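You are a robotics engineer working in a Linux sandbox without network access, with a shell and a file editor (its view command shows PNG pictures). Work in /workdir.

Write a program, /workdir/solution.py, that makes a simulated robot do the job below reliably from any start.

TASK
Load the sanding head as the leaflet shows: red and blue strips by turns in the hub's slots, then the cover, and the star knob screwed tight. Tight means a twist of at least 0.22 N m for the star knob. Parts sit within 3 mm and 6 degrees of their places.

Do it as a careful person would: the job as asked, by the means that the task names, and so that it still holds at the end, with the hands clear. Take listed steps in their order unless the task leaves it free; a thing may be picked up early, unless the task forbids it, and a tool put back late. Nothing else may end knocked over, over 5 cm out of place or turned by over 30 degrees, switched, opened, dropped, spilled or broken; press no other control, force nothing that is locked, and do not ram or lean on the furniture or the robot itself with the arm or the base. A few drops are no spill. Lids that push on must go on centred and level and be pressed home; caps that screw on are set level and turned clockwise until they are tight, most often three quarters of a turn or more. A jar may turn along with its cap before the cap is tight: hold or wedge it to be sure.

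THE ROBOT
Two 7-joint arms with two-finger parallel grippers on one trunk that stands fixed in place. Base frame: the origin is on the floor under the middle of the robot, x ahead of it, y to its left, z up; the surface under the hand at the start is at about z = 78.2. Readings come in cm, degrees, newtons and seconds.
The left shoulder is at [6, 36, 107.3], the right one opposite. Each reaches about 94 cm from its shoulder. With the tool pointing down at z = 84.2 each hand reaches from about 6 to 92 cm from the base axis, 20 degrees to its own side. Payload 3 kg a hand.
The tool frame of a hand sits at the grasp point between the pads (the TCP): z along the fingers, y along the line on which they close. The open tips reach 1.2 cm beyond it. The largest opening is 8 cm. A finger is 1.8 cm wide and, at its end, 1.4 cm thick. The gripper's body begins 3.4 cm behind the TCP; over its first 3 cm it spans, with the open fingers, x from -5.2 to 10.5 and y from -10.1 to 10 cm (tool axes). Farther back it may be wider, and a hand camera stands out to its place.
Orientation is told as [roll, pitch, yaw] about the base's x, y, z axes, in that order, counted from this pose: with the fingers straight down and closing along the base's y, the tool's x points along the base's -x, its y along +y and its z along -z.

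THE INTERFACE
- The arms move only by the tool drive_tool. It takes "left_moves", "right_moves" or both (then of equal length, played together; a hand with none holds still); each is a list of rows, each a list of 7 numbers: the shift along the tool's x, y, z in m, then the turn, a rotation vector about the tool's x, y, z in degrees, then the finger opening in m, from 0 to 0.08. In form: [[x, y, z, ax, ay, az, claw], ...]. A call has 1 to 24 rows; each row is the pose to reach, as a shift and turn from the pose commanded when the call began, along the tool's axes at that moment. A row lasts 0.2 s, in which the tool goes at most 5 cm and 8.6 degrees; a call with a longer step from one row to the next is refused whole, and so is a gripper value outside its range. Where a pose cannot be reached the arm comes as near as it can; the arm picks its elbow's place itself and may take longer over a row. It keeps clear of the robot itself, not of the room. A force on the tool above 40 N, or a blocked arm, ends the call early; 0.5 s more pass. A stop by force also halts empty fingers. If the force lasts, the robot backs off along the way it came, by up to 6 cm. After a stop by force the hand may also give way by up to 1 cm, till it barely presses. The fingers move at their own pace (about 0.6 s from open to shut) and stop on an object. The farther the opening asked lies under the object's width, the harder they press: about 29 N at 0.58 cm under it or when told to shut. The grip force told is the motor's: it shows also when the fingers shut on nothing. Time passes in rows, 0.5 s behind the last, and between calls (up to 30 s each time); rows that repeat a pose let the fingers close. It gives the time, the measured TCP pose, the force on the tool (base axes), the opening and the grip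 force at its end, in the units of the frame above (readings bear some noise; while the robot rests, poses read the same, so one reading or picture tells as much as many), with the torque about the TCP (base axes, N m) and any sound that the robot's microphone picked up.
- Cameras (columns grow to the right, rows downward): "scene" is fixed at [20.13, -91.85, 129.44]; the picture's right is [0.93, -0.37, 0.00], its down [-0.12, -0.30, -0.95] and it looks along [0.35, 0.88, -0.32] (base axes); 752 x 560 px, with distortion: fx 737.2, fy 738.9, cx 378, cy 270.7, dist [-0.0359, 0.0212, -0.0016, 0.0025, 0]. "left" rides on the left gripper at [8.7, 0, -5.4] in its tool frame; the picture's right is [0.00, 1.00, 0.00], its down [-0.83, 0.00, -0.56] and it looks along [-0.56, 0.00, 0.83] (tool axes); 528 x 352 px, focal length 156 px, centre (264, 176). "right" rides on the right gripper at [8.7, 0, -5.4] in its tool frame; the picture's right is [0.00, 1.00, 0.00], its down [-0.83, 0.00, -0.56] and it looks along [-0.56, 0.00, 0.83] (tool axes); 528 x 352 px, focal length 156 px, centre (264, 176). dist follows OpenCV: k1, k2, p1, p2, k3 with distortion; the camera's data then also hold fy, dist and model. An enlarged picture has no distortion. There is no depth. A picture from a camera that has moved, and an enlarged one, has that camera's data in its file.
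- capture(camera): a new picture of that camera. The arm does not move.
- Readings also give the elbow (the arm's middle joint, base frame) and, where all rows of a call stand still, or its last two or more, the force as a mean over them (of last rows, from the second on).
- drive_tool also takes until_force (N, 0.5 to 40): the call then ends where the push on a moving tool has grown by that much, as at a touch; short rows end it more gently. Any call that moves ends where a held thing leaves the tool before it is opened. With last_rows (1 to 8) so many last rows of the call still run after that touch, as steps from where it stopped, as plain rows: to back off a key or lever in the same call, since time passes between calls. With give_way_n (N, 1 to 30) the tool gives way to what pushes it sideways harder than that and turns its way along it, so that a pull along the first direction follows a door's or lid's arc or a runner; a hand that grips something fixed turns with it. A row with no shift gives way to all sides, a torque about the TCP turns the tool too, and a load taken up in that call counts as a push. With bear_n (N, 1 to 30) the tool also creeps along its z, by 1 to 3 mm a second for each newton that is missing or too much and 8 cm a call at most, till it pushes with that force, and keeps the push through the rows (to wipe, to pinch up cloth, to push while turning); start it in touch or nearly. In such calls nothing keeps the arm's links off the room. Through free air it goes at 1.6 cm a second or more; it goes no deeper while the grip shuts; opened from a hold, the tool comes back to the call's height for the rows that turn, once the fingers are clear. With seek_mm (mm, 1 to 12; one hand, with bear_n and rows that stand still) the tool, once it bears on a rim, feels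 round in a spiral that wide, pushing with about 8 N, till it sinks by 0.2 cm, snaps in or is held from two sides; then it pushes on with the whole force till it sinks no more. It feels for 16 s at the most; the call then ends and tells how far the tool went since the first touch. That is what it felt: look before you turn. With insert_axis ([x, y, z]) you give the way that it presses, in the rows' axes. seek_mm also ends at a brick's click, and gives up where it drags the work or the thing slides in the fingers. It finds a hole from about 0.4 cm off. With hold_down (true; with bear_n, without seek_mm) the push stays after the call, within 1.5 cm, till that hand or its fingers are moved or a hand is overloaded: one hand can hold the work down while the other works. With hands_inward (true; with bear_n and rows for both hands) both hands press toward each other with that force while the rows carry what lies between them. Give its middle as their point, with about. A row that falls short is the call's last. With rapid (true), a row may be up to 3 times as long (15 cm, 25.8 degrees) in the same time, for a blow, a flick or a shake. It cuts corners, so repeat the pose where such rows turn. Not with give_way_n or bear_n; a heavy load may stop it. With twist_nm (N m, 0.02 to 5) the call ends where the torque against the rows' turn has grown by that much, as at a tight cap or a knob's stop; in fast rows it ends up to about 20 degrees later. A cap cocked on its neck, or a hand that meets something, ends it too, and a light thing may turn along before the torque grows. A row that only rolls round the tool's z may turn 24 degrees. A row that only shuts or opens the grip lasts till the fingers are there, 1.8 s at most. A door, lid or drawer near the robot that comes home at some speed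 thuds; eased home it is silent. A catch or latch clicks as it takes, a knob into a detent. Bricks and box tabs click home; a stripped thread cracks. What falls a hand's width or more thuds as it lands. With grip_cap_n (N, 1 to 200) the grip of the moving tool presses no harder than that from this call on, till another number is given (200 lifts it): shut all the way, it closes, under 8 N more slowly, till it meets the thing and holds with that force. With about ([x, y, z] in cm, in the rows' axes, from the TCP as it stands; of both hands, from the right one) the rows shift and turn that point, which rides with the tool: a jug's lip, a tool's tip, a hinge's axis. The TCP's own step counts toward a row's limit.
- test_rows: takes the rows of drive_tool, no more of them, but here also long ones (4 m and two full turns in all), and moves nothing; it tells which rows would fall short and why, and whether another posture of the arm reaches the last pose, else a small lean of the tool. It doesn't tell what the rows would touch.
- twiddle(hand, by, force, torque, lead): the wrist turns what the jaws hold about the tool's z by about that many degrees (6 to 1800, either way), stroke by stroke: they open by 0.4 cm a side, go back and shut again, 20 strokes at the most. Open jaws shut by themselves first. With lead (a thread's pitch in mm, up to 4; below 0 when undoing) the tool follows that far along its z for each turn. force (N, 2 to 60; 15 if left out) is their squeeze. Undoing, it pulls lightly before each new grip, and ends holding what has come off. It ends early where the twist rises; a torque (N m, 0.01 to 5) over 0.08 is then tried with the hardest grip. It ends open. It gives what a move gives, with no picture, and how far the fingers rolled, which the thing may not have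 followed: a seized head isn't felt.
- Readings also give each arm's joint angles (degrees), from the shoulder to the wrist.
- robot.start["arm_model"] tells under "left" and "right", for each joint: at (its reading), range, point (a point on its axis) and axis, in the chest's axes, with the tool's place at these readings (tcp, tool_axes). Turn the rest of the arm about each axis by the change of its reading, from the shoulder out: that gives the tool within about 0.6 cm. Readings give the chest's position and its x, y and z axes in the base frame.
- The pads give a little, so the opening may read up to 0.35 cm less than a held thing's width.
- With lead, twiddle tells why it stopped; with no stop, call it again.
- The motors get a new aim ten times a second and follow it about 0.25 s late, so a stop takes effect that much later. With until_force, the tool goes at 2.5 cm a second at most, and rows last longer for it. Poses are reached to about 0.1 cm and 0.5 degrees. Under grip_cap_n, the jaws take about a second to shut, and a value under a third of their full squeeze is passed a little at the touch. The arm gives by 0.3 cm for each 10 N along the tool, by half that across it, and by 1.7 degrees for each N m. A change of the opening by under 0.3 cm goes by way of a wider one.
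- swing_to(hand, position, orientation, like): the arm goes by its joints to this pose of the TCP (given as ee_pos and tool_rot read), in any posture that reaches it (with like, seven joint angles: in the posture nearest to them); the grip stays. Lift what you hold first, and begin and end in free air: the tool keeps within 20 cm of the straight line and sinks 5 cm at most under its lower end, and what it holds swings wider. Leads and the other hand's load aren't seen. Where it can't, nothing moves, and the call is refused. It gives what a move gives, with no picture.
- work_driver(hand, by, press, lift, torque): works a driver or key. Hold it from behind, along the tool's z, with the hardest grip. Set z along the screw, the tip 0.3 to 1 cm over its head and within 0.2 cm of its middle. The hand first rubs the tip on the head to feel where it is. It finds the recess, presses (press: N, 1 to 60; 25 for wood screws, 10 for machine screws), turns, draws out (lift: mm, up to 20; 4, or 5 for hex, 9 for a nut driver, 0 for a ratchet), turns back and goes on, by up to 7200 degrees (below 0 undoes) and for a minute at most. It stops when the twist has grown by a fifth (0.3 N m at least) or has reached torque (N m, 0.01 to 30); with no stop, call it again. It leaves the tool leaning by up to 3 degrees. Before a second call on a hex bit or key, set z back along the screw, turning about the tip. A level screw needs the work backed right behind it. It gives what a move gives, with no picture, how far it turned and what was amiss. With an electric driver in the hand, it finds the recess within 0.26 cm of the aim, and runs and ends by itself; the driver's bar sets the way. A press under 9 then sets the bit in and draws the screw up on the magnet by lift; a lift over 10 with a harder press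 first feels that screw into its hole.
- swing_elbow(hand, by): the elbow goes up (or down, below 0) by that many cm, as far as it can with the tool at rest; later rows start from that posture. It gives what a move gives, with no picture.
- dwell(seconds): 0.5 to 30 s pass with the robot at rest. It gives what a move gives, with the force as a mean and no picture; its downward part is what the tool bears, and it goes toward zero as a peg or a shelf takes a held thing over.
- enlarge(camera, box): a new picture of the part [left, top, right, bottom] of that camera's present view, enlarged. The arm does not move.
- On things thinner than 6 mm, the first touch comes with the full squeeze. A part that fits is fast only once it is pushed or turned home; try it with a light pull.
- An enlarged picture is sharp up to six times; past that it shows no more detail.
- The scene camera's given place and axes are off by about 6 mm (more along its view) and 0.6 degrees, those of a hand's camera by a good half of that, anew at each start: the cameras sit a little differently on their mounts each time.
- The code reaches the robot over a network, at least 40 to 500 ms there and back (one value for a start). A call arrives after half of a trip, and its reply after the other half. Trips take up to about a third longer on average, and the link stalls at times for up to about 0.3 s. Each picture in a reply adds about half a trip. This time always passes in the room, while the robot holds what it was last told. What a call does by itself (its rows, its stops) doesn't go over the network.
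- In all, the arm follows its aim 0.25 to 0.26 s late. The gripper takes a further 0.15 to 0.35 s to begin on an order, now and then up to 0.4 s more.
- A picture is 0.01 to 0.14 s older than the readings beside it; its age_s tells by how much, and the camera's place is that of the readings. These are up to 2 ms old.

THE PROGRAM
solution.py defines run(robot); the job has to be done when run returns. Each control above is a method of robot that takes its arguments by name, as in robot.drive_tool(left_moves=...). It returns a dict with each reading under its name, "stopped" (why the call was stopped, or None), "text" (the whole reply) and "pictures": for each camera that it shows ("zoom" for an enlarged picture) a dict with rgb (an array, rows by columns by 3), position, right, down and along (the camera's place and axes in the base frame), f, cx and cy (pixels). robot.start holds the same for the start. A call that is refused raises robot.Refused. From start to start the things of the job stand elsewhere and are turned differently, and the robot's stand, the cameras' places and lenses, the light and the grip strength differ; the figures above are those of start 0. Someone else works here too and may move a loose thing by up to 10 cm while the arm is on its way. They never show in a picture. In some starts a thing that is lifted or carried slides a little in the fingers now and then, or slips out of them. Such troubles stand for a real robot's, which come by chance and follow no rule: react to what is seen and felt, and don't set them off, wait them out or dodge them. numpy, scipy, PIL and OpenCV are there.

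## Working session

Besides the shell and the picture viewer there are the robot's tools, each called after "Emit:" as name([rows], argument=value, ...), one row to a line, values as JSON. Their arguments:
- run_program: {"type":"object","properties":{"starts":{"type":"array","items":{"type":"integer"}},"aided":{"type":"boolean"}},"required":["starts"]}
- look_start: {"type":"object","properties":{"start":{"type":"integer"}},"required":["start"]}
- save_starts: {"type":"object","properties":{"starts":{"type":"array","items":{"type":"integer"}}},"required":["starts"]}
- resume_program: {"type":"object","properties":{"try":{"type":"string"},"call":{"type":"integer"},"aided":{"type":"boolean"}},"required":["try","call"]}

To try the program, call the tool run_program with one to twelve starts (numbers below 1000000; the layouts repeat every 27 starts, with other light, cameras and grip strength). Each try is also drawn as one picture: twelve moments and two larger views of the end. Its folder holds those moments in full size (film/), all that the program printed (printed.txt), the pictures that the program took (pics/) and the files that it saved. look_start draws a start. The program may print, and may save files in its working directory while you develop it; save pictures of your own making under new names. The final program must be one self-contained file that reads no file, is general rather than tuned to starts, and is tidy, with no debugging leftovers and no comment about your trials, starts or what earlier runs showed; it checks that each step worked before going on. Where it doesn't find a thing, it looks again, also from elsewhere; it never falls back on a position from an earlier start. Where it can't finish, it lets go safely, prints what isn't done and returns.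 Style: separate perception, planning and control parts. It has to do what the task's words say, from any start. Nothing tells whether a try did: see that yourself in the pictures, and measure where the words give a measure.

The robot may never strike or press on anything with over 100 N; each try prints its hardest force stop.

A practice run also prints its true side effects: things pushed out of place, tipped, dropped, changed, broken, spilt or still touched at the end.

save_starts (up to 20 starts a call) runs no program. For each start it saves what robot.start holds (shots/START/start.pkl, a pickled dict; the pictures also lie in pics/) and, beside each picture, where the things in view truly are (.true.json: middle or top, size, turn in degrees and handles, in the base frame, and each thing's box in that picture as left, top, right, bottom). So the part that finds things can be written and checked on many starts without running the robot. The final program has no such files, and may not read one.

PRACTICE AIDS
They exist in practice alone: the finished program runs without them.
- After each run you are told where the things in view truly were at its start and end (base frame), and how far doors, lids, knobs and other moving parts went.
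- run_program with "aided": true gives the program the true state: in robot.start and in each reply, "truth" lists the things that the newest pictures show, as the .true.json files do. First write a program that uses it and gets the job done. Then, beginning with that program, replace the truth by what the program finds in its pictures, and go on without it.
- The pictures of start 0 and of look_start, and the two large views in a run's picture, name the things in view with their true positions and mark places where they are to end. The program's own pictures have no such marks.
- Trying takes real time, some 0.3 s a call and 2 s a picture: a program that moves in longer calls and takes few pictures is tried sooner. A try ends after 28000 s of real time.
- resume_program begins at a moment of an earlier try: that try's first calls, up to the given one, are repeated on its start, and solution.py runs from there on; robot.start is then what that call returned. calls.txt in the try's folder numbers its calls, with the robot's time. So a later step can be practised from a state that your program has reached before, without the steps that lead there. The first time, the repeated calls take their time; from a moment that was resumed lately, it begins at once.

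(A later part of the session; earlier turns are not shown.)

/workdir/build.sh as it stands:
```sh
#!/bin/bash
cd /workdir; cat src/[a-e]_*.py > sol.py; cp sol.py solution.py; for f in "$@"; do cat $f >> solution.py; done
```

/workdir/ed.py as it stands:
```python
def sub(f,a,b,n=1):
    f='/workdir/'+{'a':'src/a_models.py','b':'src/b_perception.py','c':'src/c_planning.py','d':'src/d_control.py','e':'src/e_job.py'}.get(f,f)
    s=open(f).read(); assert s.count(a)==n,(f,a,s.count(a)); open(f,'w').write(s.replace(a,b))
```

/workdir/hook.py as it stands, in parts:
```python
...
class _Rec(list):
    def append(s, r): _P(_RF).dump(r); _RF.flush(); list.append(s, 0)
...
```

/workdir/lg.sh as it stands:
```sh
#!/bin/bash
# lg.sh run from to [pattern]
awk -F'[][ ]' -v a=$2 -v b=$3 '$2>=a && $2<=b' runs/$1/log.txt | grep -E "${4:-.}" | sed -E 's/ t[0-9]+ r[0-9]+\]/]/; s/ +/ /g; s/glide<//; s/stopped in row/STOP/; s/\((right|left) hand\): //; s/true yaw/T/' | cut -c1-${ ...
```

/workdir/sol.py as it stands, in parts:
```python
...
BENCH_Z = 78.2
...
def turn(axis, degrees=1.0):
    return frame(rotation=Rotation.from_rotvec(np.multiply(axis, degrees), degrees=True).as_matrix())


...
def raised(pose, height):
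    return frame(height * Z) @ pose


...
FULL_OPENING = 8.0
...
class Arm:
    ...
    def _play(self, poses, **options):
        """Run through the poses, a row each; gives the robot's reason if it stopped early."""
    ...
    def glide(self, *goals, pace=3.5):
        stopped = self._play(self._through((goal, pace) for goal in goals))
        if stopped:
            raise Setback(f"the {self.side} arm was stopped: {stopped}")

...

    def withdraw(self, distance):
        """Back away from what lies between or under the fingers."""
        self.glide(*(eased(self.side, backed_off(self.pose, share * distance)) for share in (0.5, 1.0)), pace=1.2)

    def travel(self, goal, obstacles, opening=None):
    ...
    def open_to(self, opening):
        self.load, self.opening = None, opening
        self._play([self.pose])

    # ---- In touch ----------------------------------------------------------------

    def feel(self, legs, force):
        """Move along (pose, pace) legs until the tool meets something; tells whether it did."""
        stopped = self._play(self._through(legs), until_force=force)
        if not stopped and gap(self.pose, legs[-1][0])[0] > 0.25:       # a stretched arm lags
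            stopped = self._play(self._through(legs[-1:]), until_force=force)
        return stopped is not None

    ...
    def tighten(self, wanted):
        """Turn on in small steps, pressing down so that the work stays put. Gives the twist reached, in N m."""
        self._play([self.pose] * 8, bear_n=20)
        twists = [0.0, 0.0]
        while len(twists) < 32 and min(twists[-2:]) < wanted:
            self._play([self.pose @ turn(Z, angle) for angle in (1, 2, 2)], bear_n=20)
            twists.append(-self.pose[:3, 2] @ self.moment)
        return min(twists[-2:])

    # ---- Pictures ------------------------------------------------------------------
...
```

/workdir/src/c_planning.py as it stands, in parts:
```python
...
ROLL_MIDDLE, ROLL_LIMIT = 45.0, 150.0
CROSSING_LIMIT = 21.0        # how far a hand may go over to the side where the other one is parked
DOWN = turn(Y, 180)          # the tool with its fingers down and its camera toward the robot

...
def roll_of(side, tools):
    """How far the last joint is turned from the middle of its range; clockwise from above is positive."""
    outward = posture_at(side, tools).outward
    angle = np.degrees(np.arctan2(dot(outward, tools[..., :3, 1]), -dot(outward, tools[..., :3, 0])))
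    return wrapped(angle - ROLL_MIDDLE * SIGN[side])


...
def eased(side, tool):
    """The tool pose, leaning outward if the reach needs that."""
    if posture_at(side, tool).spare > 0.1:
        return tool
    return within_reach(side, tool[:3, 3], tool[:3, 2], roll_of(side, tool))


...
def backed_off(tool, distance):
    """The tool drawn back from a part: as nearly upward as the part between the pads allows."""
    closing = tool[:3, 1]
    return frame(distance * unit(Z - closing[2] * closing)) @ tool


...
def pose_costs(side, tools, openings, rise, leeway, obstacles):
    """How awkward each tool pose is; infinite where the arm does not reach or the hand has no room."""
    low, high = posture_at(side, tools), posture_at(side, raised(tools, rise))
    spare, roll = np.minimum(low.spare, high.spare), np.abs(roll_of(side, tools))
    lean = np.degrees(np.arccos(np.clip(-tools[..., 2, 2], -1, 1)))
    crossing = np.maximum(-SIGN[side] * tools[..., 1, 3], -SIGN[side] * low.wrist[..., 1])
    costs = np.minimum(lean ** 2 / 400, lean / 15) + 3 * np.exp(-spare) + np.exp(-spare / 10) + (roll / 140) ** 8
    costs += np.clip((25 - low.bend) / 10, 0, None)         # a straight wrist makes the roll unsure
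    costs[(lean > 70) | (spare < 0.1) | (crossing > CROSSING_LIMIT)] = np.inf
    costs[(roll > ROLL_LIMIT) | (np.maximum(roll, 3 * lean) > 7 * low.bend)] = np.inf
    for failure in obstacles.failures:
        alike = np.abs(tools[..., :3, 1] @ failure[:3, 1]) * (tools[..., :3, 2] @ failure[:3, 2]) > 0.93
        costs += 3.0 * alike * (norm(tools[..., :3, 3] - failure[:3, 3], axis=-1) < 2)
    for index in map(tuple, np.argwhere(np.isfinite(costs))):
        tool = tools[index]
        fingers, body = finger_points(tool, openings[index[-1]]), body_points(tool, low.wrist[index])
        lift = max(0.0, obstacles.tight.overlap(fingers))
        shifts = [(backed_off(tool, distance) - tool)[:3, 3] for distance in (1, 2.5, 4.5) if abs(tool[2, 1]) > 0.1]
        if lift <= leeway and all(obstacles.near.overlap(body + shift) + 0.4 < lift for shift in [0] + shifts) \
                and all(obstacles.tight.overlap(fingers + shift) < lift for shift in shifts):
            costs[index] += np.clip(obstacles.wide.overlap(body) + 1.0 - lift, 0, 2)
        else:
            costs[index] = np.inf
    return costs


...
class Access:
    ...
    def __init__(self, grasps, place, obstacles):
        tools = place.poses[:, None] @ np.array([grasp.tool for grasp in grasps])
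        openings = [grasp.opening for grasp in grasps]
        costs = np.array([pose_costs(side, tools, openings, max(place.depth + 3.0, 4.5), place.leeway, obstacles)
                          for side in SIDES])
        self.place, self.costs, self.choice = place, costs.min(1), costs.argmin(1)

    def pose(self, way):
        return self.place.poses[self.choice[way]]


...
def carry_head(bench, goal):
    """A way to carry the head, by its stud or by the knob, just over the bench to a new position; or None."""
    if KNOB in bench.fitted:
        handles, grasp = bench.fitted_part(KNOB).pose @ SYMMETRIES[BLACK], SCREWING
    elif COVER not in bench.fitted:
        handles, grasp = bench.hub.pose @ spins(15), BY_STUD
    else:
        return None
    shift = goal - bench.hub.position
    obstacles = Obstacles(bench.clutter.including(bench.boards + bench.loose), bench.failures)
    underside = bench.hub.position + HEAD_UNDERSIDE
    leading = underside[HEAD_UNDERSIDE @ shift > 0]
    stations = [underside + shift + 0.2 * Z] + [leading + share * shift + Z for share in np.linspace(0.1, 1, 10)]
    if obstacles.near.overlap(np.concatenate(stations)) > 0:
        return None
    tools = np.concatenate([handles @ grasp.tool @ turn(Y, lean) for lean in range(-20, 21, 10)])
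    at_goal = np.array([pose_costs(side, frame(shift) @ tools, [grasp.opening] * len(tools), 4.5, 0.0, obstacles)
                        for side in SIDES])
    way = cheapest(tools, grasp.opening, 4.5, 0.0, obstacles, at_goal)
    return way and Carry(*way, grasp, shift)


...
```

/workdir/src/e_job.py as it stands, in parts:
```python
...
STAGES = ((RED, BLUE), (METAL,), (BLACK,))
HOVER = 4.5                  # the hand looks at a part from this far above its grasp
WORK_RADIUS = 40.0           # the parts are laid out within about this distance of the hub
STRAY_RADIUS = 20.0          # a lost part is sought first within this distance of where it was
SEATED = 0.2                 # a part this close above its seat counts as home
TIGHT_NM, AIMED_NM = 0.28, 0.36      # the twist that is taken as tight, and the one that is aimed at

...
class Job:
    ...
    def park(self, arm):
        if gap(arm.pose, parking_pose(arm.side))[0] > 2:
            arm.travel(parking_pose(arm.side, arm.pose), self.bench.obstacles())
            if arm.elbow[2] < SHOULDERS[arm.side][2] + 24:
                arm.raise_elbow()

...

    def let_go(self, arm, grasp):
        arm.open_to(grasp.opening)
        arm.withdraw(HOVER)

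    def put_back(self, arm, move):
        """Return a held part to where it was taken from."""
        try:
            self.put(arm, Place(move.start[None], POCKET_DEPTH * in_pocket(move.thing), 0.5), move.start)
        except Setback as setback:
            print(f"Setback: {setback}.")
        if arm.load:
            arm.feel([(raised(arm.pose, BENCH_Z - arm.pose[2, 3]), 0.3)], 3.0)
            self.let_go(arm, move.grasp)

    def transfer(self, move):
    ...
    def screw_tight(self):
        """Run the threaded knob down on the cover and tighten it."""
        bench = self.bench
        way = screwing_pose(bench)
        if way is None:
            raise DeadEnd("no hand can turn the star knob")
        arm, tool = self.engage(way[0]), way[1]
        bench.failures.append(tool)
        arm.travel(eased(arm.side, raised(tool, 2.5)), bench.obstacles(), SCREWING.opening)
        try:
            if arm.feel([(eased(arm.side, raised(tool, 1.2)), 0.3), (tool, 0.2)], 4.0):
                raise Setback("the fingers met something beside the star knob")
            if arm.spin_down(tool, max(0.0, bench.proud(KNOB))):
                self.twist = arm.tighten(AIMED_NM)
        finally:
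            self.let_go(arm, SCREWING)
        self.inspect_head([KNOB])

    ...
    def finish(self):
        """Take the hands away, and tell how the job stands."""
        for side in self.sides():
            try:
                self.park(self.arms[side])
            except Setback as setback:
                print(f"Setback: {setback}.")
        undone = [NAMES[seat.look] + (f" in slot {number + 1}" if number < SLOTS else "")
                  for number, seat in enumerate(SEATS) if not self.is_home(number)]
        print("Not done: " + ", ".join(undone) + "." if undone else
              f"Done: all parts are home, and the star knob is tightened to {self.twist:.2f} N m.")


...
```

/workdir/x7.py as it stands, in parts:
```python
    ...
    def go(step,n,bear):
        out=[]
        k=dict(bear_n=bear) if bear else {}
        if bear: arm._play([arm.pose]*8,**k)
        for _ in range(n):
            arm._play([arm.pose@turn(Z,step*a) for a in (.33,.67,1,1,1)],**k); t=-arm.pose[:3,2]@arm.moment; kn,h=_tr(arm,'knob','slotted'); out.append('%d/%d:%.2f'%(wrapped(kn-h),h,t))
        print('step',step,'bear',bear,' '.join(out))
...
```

```bash
cd /workdir && grep -c crack runs/025_start75/log.txt; W=170 ./lg.sh 025_start75 343 360 ; W=200 ./lg.sh 025_start75 404 413
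```

```text
0
[343] >>> step 4 bear 1 73/-93:-0.00 69/-93:-0.00 65/-93:-0.03 61/-93:0.07 57/-93:0.08 53/-93:0.05 49/-93:0.14 45/-93:0.17 41/-93:0.15 38/-93:0.37 34/-93:0.39 32/-95:0.34
[344] go r 8 [77.5, -0.68, 90.59] e [ 0.02 0. -0.02] w 3.48 F [-10.9, -4.1, 30.7] M [-0.05, 0.32, 0.06] q7 -20 elb 115 
[345] go r 5 [77.52, -0.64, 90.56] e [ 0.02 0.04 -0.03] w 3.49 F [-13.3, -7.8, 31.0] M [0.12, 0.04, 0.59] q7 -17 elb 115 
[347] go r 5 [77.53, -0.63, 90.54] e [ 0.01 0.01 -0.02] w 3.51 F [-9.8, -4.4, 28.5] M [0.12, 0.16, 0.83] q7 -14 elb 115 
[349] go r 5 [77.55, -0.61, 90.51] e [ 0.02 0.02 -0.03] w 3.53 F [-12.8, -5.9, 30.6] M [0.0, 0.07, 0.78] q7 -10 elb 114 
[351] go r 5 [77.57, -0.62, 90.45] e [ 0.02 -0.01 -0.06] w 3.54 F [-10.8, -2.6, 29.2] M [-0.07, -0.14, 1.03] q7 -6 elb 115 
[353] go r 5 [77.58, -0.61, 90.44] e [ 0.01 0.01 -0.01] w 3.55 F [-11.1, -3.3, 32.0] M [-0.68, -0.06, 1.1] q7 -3 elb 115 
[355] go r 5 [77.59, -0.58, 90.44] e [0.01 0.03 0. ] w 3.55 F [-6.1, -2.5, 28.2] M [0.52, -0.03, 1.17] q7 1 elb 115 
[357] go r 5 [77.62, -0.54, 90.44] e [0.03 0.04 0. ] w 3.59 F [-10.7, -3.9, 33.3] M [-0.54, -0.02, 0.82] q7 5 elb 115 
[359] go r 5 [77.63, -0.54, 90.44] e [0.01 0. 0. ] w 3.59 F [-1.3, 0.3, 27.4] M [0.44, -0.13, 1.28] q7 8 elb 114 
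[404] go r 5 [78.27, 0.75, 88.49] e [-0.02 -0.02 -0.88] w 2.72 F [10.7, 13.8, 24.8] M [0.14, 0.57, -0.25] q7 -32 elb 113 
[406] go r 5 [78.23, 0.94, 88.51] e [-0.04 0.19 0.02] w 2.62 F [3.7, 12.7, 31.4] M [0.16, 0.7, -0.4] q7 -37 elb 113 
[408] go r 5 [78.22, 1.09, 88.5] e [-0.01 0.15 -0.01] w 2.56 F [8.8, 16.1, 30.2] M [0.29, 0.75, -0.64] q7 -41 elb 113 
[409] >>> step -5 bear 30 -4/-109:-0.11 -4/-109:0.03 -4/-109:-0.59 -3/-109:-1.17 -4/-108:-1.23 -3/-108:-0.74 -2/-108:-0.89 -2/-108:-1.01 -1/-108:-1.02 0/-108:-0.44 0/-108:-0.41 0/-108:-0.15 0/-108:-0.
[410] open_to<let_go r 1 [78.27, 1.13, 88.51] e [0.05 0.04 0.01] w 6.0 F [-1.0, -0.4, 1.5] M [0.03, -0.04, 0.0] q7 -41 elb 113 
[411] withdraw<let_go r 5 [77.96, 0.43, 90.56] e [-0.28 -0.71 -2.45] w 6.0 F [0.0, -0.5, 0.1] M [0.02, 0.02, -0.02] q7 -42 elb 115 
[411] >>> Giving up: the right arm fell short by 2.6 cm and 2 degrees.
[412] travel<park r 24 [45.58, -45.27, 104.34] e [ 0.16 -0.07 0.14] w 6.0 F [-0.4, 0.0, -0.3] M [-0.02, -0.03, 0.02] q7 -43 elb 140 
[413] travel<park r 4 [41.87, -50.06, 104.3] e [-0.13 -0.06 0.1 ] w 6.0 F [0.8, 0.3, -0.7] M [-0.01, 0.0, -0.01] q7 -41 elb 139 
[413] >>> Not done: star knob.
[413] mounts [('left', array([ 0.4 , -0.19, -0.41]), array([-0.28, -0.03, 0.42])), ('right', array([ 0.09, -0.24, -0.02]), array([-0.3 , -0.15, 0.29]))]
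[413] >>> calls 413 robot s 1135.8 real s 590 cpu 4 MB 145
```

```bash
cd /workdir && for r in 016_start2 017_start44 017_start34 021_start59 021_start70 021_start55; do echo "$r: $(grep -E 'tighten<|>>>|check_seat star' runs/$r/log.txt | tail -45 | sed -E 's/.*tighten<.* ([lr]) [0-9]+ \[[^,]*,[^,]*, ([^]]*)\].* w ([0-9.]*) .*M \[[^,]*,[^,]*, ([^]]*)\].*/\2:\4/; s/.*check_seat star (\[[^]]*\]).*(\(.*\)).*/\1\2/' | cut -c1-50| tr '\n' ' ')"; done
```

```text
016_start2: 90.73:0.03 90.73:0.02 90.72:0.02 90.72:0.01 90.72:0.03 90.72:0.04 90.71:0.05 90.71:0.0 90.71:0.0 90.71:0.0 90.7:0.05 90.7:-0.01 90.7:0.02 90.7:0.03 90.7:0.01 90.69:0.03 90.69:0.03 90.69:0.04 90.69:-0.02 90.69:0.03 90.69:0.02 90.69:0.02 90.69:0.01 90.69:0.01 90.68:0.06 90.68:0.04 90.67:0.0 90.67:0.0 [67.59 -0.07 89.85](0.89 0.89 1.00) 90.54:0.01 90.53:0.07 90.53:0.08 90.53:0.15 90.53:0.22 90.53:0.28 90.52:0.26 90.52:0.3 90.51:0.29 90.51:0.31 90.5:0.39 90.49:0.45 [67.63 -0.07 89.66](0.92 0.89 1.00) [67.62 -0.07 89.65](0.91 0.89 1.00) [382] >>> Done: all parts are home, and the star k [382] >>> calls 382 robot s 1095.4 real s 1605 
017_start44: 90.52:0.0 90.52:0.04 90.51:0.02 90.51:0.02 90.51:0.04 90.5:0.02 90.5:0.03 90.5:0.02 90.5:0.0 90.5:-0.02 90.49:0.05 90.49:0.0 90.49:0.02 90.49:0.04 90.48:0.02 90.48:0.02 90.48:0.08 90.48:0.02 90.47:0.0 90.47:0.02 90.47:0.0 90.47:0.04 90.46:0.03 90.46:0.03 90.46:0.01 90.46:0.03 90.45:0.02 90.45:0.04 90.45:0.02 90.45:0.05 [72.54 -4.96 89.73](0.93 0.92 1.00) 90.58:0.0 90.58:0.12 90.57:0.12 90.57:0.13 90.57:0.15 90.57:0.24 90.56:0.18 90.55:0.33 90.55:0.43 90.53:0.36 [72.58 -4.91 89.67](0.97 0.93 1.00) [72.56 -4.91 89.67](0.97 0.93 1.00) [332] >>> Done: all parts are home, and the star k [332] >>> calls 332 robot s 1219.4 real s 3088 
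017_start34: 91.35:0.02 91.33:0.04 91.31:0.02 91.31:0.03 91.3:0.01 91.29:0.02 91.29:0.04 91.29:0.01 91.28:0.03 91.28:0.02 91.28:0.02 91.28:-0.01 91.28:0.04 91.28:0.04 91.28:0.01 91.28:0.04 91.28:0.01 91.27:0.05 91.27:0.02 91.27:0.03 91.27:0.06 91.27:0.0 91.26:0.06 91.26:0.04 91.26:0.05 91.26:0.02 91.26:0.03 91.26:0.03 91.26:0.0 [67.67 -4.97 90.39](0.91 0.91 1.00) 90.73:-0.01 90.72:0.06 90.72:0.14 90.72:0.16 90.71:0.18 90.71:0.31 90.7:0.21 90.7:0.31 90.7:0.2 90.69:0.38 90.69:0.45 [67.71 -4.98 89.66](0.92 0.91 1.00) [67.7  -4.96 89.67](0.91 0.91 1.00) [323] >>> Done: all parts are home, and the star k [323] >>> calls 323 robot s 1306.9 real s 3286 
021_start59: [72.47  5.07 90.38](0.93 0.88 0.99) [72.47  5.06 90.41](0.93 0.92 1.00) 90.65:-0.04 90.65:0.04 90.64:0.08 90.64:0.07 90.64:0.12 90.64:0.12 90.64:0.17 90.64:0.16 90.64:0.25 90.64:0.2 90.64:0.21 90.65:0.33 90.65:0.28 90.65:0.5 90.64:0.51 [72.59  4.94 89.63](0.90 0.89 1.00) [72.57  4.94 89.63](0.91 0.90 1.00) [291] >>> Done: all parts are home, and the star k [291] >>> calls 291 robot s 957.5 real s 1826 cpu  
021_start70: [ 77.46 -10.06  90.41](0.95 0.90 0.98) [ 77.45 -10.06  90.4 ](0.98 0.95 1.00) 90.57:-0.01 90.57:0.13 90.57:0.11 90.57:0.17 90.57:0.25 90.57:0.31 90.56:0.27 90.56:0.35 90.55:0.38 90.54:0.18 90.53:0.49 90.5:0.25 90.48:0.45 90.46:0.17 90.46:0.35 90.47:0.24 90.47:0.26 90.47:0.52 90.47:0.55 [77.6  -9.96 89.65](0.94 0.92 1.00) [77.6  -9.96 89.66](0.95 0.93 1.00) [294] >>> Done: all parts are home, and the star k [294] >>> calls 294 robot s 1021.4 real s 2061 cpu 
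021_start55: [ 77.54 -10.08  90.37](0.91 0.86 1.00) [ 77.53 -10.07  90.42](0.95 0.91 1.00) 90.67:0.0 90.66:0.08 90.65:0.1 90.65:0.12 90.64:0.18 90.64:0.17 90.63:0.25 90.63:0.27 90.62:0.23 90.62:0.38 90.6:0.33 90.59:0.36 90.59:0.51 [ 77.56 -10.07  89.66](0.95 0.94 1.00) [ 77.55 -10.05  89.66](0.96 0.93 1.00) [282] >>> Done: all parts are home, and the star k [282] >>> calls 282 robot s 958.6 real s 1906 cpu  
```

```bash
cd /workdir && python - <<'E'
from ed import sub
sub('d','''        twists = [0.0, 0.0]
        while len(twists) < 32 and min(twists[-2:]) < wanted:
            self._play([self.pose @ turn(Z, angle) for angle in (1, 2, 2)], bear_n=20)
            twists.append(-self.pose[:3, 2] @ self.moment)
        return min(twists[-2:])
''','''        level, highest = self.pose[2, 3], [0.0, 0.0]            # a twist counts once it was read twice
        for _ in range(22):
            self._play([self.pose @ turn(Z, angle) for angle in (1.2, 2.4, 3.5, 3.5)], bear_n=20)
            highest = sorted(highest + [-self.pose[:3, 2] @ self.moment])[1:]
            if highest[0] >= wanted or self.pose[2, 3] < level - 0.3 or roll_of(self.side, self.pose) > ROLL_LIMIT:
                break
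        return highest[0]
''')
sub('e','''TIGHT_NM, AIMED_NM = 0.28, 0.36      # the twist that is taken as tight, and the one that is aimed at''','''TIGHT_NM, AIMED_NM = 0.4, 0.6        # taken as tight, and aimed at: over the 0.22 asked, as the wrist reads roughly''')
sub('e','''                self.twist = arm.tighten(AIMED_NM)
''','''                self.twist = max(self.twist, arm.tighten(AIMED_NM))
''')
sub('e','''        if arm.load:
            arm.feel([(raised(arm.pose, BENCH_Z - arm.pose[2, 3]), 0.3)], 3.0)
            self.let_go(arm, move.grasp)
''','''        self.set_down(arm)
''')
sub('e','''    def put_back(self, arm, move):''','''    def set_down(self, arm):
        """Lower whatever the hand holds until it rests, and let go."""
        if arm.load:
            arm.feel([(raised(arm.pose, BENCH_Z - arm.pose[2, 3]), 0.3)], 3.0)
        if arm.width > arm.opening + 0.3:
            arm.let_go(min(arm.width + 1.0, FULL_OPENING))

    def put_back(self, arm, move):''')
sub('e','''    def let_go(self, arm, grasp):
        arm.open_to(grasp.opening)
        arm.withdraw(HOVER)

''','')
sub('e','''                self.park(self.arms[side])
''','''                self.set_down(self.arms[side])
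                self.park(self.arms[side])
''')
import re
s=open('src/e_job.py').read()
s=re.sub(r'self\.let_go\(arm, ([\w.]+)\)',r'arm.let_go(\1.opening)',s).replace('arm.withdraw(HOVER)','arm.withdraw()')
s=s.replace('HOVER = 4.5                  # the hand looks at a part from this far above its grasp\n','')
open('src/e_job.py','w').write(s)
sub('d','''    def withdraw(self, distance):
        """Back away from what lies between or under the fingers."""
        self.glide(*(eased(self.side, backed_off(self.pose, share * distance)) for share in (0.5, 1.0)), pace=1.2)
''','''    def withdraw(self):
        """Back away from what lies between or under the fingers."""
        self.glide(*(eased(self.side, backed_off(self.pose, share * HOVER)) for share in (0.5, 1.0)), pace=1.2)
''')
sub('d','''        self._play([self.pose])

''','''        self._play([self.pose])

    def let_go(self, opening):
        self.open_to(opening)
        self.withdraw()

''')
sub('c','''DOWN = turn(Y, 180) ''','''HOVER = 4.5                  # the hand looks at a part from this far above its grasp
DOWN = turn(Y, 180) ''')
s=open('src/c_planning.py').read()
s=s.replace('max(place.depth + 3.0, 4.5)','max(place.depth + 3.0, HOVER)').replace('len(tools), 4.5, 0.0','len(tools), HOVER, 0.0').replace('grasp.opening, 4.5, 0.0','grasp.opening, HOVER, 0.0').replace('(1, 2.5, 4.5)','(1, 2.5, HOVER)')
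open('src/c_planning.py','w').write(s)
E
grep -n 'let_go\|withdraw' src/*.py; python resume.py 017_start48 82 && ./build.sh hook.py res.py && python t5.py 3 21 1 | grep screw
```

```text
src/d_control.py:91:    def withdraw(self):
src/d_control.py:111:    def let_go(self, opening):
src/d_control.py:113:        self.withdraw()
src/e_job.py:209:            arm.let_go(grasp.opening)
src/e_job.py:253:            arm.let_go(min(arm.width + 1.0, FULL_OPENING))
src/e_job.py:282:            arm.let_go(move.grasp.opening)
src/e_job.py:285:            arm.let_go(move.grasp.opening)
src/e_job.py:298:        arm.withdraw()
src/e_job.py:311:            arm.let_go(plan.grasp.opening)
src/e_job.py:326:        arm.withdraw()
src/e_job.py:344:            arm.let_go(SCREWING.opening)
call 244
   screw ('right', np.float64(0.53), np.float64(-78.0)) press [False]
   screw ('right', np.float64(0.53), np.float64(-78.0)) press [False]
   screw ('right', np.float64(4.5), np.float64(-85.0)) press [False]
```

Emit:
resume_program(try="017_start48", call=244, aided=true)

```text
start 48: the program ran to its end; ended at 1180 s after 189 calls; force stops 0; side effects: none; picture: runs/026_start48/film.png
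truly, at the start (base frame, cm): red sanding strip middle [69.5, 13.6, 81.6], turned -89.0 degrees; blue sanding strip middle [74.1, 13.7, 81.6], turned -89.0 degrees; red sanding strip middle [83.3, 13.8, 81.6], turned -89.0 degrees; blue sanding strip middle [78.7, 13.8, 81.6], turned -89.0 degrees; red sanding strip middle [71.8, -20.2, 81.6], turned -87.0 degrees; blue sanding strip middle [87.9, 13.9, 81.6], turned -89.0 degrees; red sanding strip middle [76.4, -20.0, 81.6], turned -87.0 degrees; blue sanding strip middle [67.2, -20.4, 81.6], turned -87.0 degrees; red sanding strip middle [81.0, -19.8, 81.6], turned -87.0 degrees; blue sanding strip middle [85.6, -19.6, 81.6], turned -87.0 degrees; hub cover middle [76.1, 25.6, 79.9], turned -134.0 degrees; star knob middle [79.2, -27.4, 80.4], turned -31.0 degrees; rough wooden holder middle [73.5, 42.0, 81.4], turned -160.0 degrees; parts board middle [78.7, 18.3, 79.3], turned -89.0 degrees; rough wooden holder middle [82.0, 44.0, 81.4], turned -162.0 degrees; slotted hub middle [77.5, 0.0, 83.8], turned -90.0 degrees
truly, at the end (base frame, cm): red sanding strip middle [80.6, 4.3, 84.2], turned 54.0 degrees; blue sanding strip middle [77.5, 5.4, 84.2], turned 90.0 degrees; red sanding strip middle [82.5, -1.6, 84.2], turned -18.0 degrees; blue sanding strip middle [82.5, 1.7, 84.2], turned 18.0 degrees; red sanding strip middle [72.4, -1.6, 84.2], turned -162.0 degrees; blue sanding strip middle [72.4, 1.7, 84.2], turned 162.0 degrees; red sanding strip middle [74.4, 4.4, 84.2], turned 126.0 degrees; blue sanding strip middle [74.3, -4.2, 84.2], turned -126.0 degrees; red sanding strip middle [77.4, -5.2, 84.2], turned -90.0 degrees; blue sanding strip middle [80.6, -4.2, 84.2], turned -54.0 degrees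; hub cover middle [77.6, 0.1, 87.6], turned -119.0 degrees; star knob middle [77.5, 0.1, 89.7], turned -66.0 degrees; rough wooden holder middle [73.5, 42.0, 81.4], turned -160.0 degrees; speed dial middle [78.9, -46.8, 80.7], turned to 90.0 degrees (shut 0.0, open 180.0)
truly, parts that move: speed dial turns from 0 (shut) to 180 (open) degrees: 90 at the start, 90 to 90 on the way, 90 at the end; grinder switch slides from 0 (shut) to 12 (open) mm: -0 at the start, -0 to -0 on the way, -0 at the end
[433] Done: all parts are home, and the star knob is tightened to 0.62 N m.
[433] calls 433 robot s 1180.4 real s 1431 cpu 46 MB 170
```

```bash
cd /workdir; W=210 ./lg.sh 026_start48 0 500 'PLAN|>>>|carry<'; W=170 ./lg.sh 026_start48 0 500 'tighten<' | awk '{print $7,$(NF-4)}' | tr '\n' ' '; echo; W=170 ./lg.sh 026_start48 0 500 ' spin_down<screw_tight . 12' | cut -c30-150
```

```text
[247] PLAN #0 DRAG right blue [ 85.19 -10.87 80.85] yaw 138.1 tilt 90.2 by [-4.33 -2.5 0. ] lean 20 1s
[261] PLAN #5 DRAG right blue [ 83.05 -10.62 79.11] yaw 26.1 tilt 86.4 by [-4.83 -1.29 0. ] lean 20 2s
[272] PLAN #10 right w5.2 c5.0 blue [ 78.58 -11.78 79.18] yaw 25.2 tilt 82.2 -> blue [57.49 -8. 80.65] yaw 180.0 tilt 0.0 lean 23/60 spare 0.2/23.1 roll -62/79 1s
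[286] PLAN #13 left w0.7 c0.0 blue [57.49 -8. 80.65] yaw 180.0 tilt 0.0 -> 1 lean 20/20 spare 7.3/1.3 roll 104/-12 0s
[308] PLAN #29 left w2.8 c0.0 cove [76.08 25.59 79.89] yaw 0.1 tilt 0.2 -> 10 lean 10/10 spare 12.2/4.1 roll 0/-41 0s
[329] PLAN #36 right w3.5 c0.0 star [ 79.19 -27.36 80.37] yaw 148.6 tilt 0.4 -> 11 lean 10/10 spare 9.8/4.1 roll 18/41 0s
[433] >>> Done: all parts are home, and the star knob is tightened to 0.62 N m.
[433] >>> calls 433 robot s 1180.4 real s 1431 cpu 46 MB 170
90.62] -0.06] 90.62] 0.1] 90.62] 0.16] 90.61] 0.19] 90.6] 0.29] 90.6] 0.29] 90.59] 0.32] 90.59] 0.39] 90.58] 0.46] 90.58] 0.54] 90.56] 0.62] 90.55] 0.82] 
 12 [77.28, -0.09, 91.26] e [-0.37 -0.21 -0.01] w 3.47 F [-8.9, 3.0, 0.3] M [-0.04, -0.01, 0.04] q7 -137 elb 111 
 12 [77.23, -0.09, 91.21] e [-0.47 -0.27 0. ] w 3.49 F [-7.3, 2.8, 0.4] M [0.0, -0.03, -0.04] q7 -137 elb 111 
 12 [77.37, -0.02, 91.18] e [-0.21 -0.12 0.02] w 3.48 F [6.1, -2.5, 0.0] M [-0.03, 0.06, -0.02] q7 -137 elb 111 
 12 [77.38, -0.01, 91.2] e [-0.15 -0.08 -0.01] w 3.48 F [-2.4, 0.1, 0.4] M [0.02, 0.01, -0.02] q7 -137 elb 111 
 12 [77.45, 0.05, 91.12] e [-0.02 -0.01 -0.01] w 3.5 F [0.2, 0.9, -0.2] M [-0.03, -0.02, -0.04] q7 -138 elb 111 
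 12 [77.45, 0.04, 91.08] e [-0.03 -0.02 0.02] w 3.49 F [0.2, 0.5, 0.5] M [-0.02, -0.01, -0.01] q7 -137 elb 111 
 12 [77.35, 0.02, 90.91] e [-0.19 -0.11 -0.03] w 3.5 F [-2.1, -1.5, -0.2] M [-0.17, -0.08, -0.02] q7 -138 elb 111 
 12 [77.44, 0.06, 90.9] e [-0.02 -0.01 0.01] w 3.47 F [2.8, -5.0, 0.1] M [-0.05, -0.05, 0.02] q7 -138 elb 111 
 12 [77.47, 0.08, 90.72] e [0.01 0.02 0. ] w 3.46 F [7.0, -4.3, 0.7] M [-0.06, 0.03, -0.02] q7 -138 elb 111 
 12 [77.44, 0.08, 90.85] e [-0.02 0.02 0. ] w 3.47 F [0.8, -1.2, -0.2] M [-0.03, -0.05, 0.03] q7 -138 elb 111 
 12 [77.44, 0.08, 90.64] e [0.02 0.02 0. ] w 3.48 F [0.0, -0.3, -0.2] M [0.02, -0.01, 0.05] q7 -137 elb 111 
 12 [77.37, 0.05, 90.63] e [-0.15 -0.07 -0.02] w 3.47 F [-1.6, -0.3, -0.4] M [-0.1, 0.05, 0.01] q7 -138 elb 111 STOP 12 t
```

```bash
cd /workdir && ./build.sh hook.py
```

```text
(no output)
```

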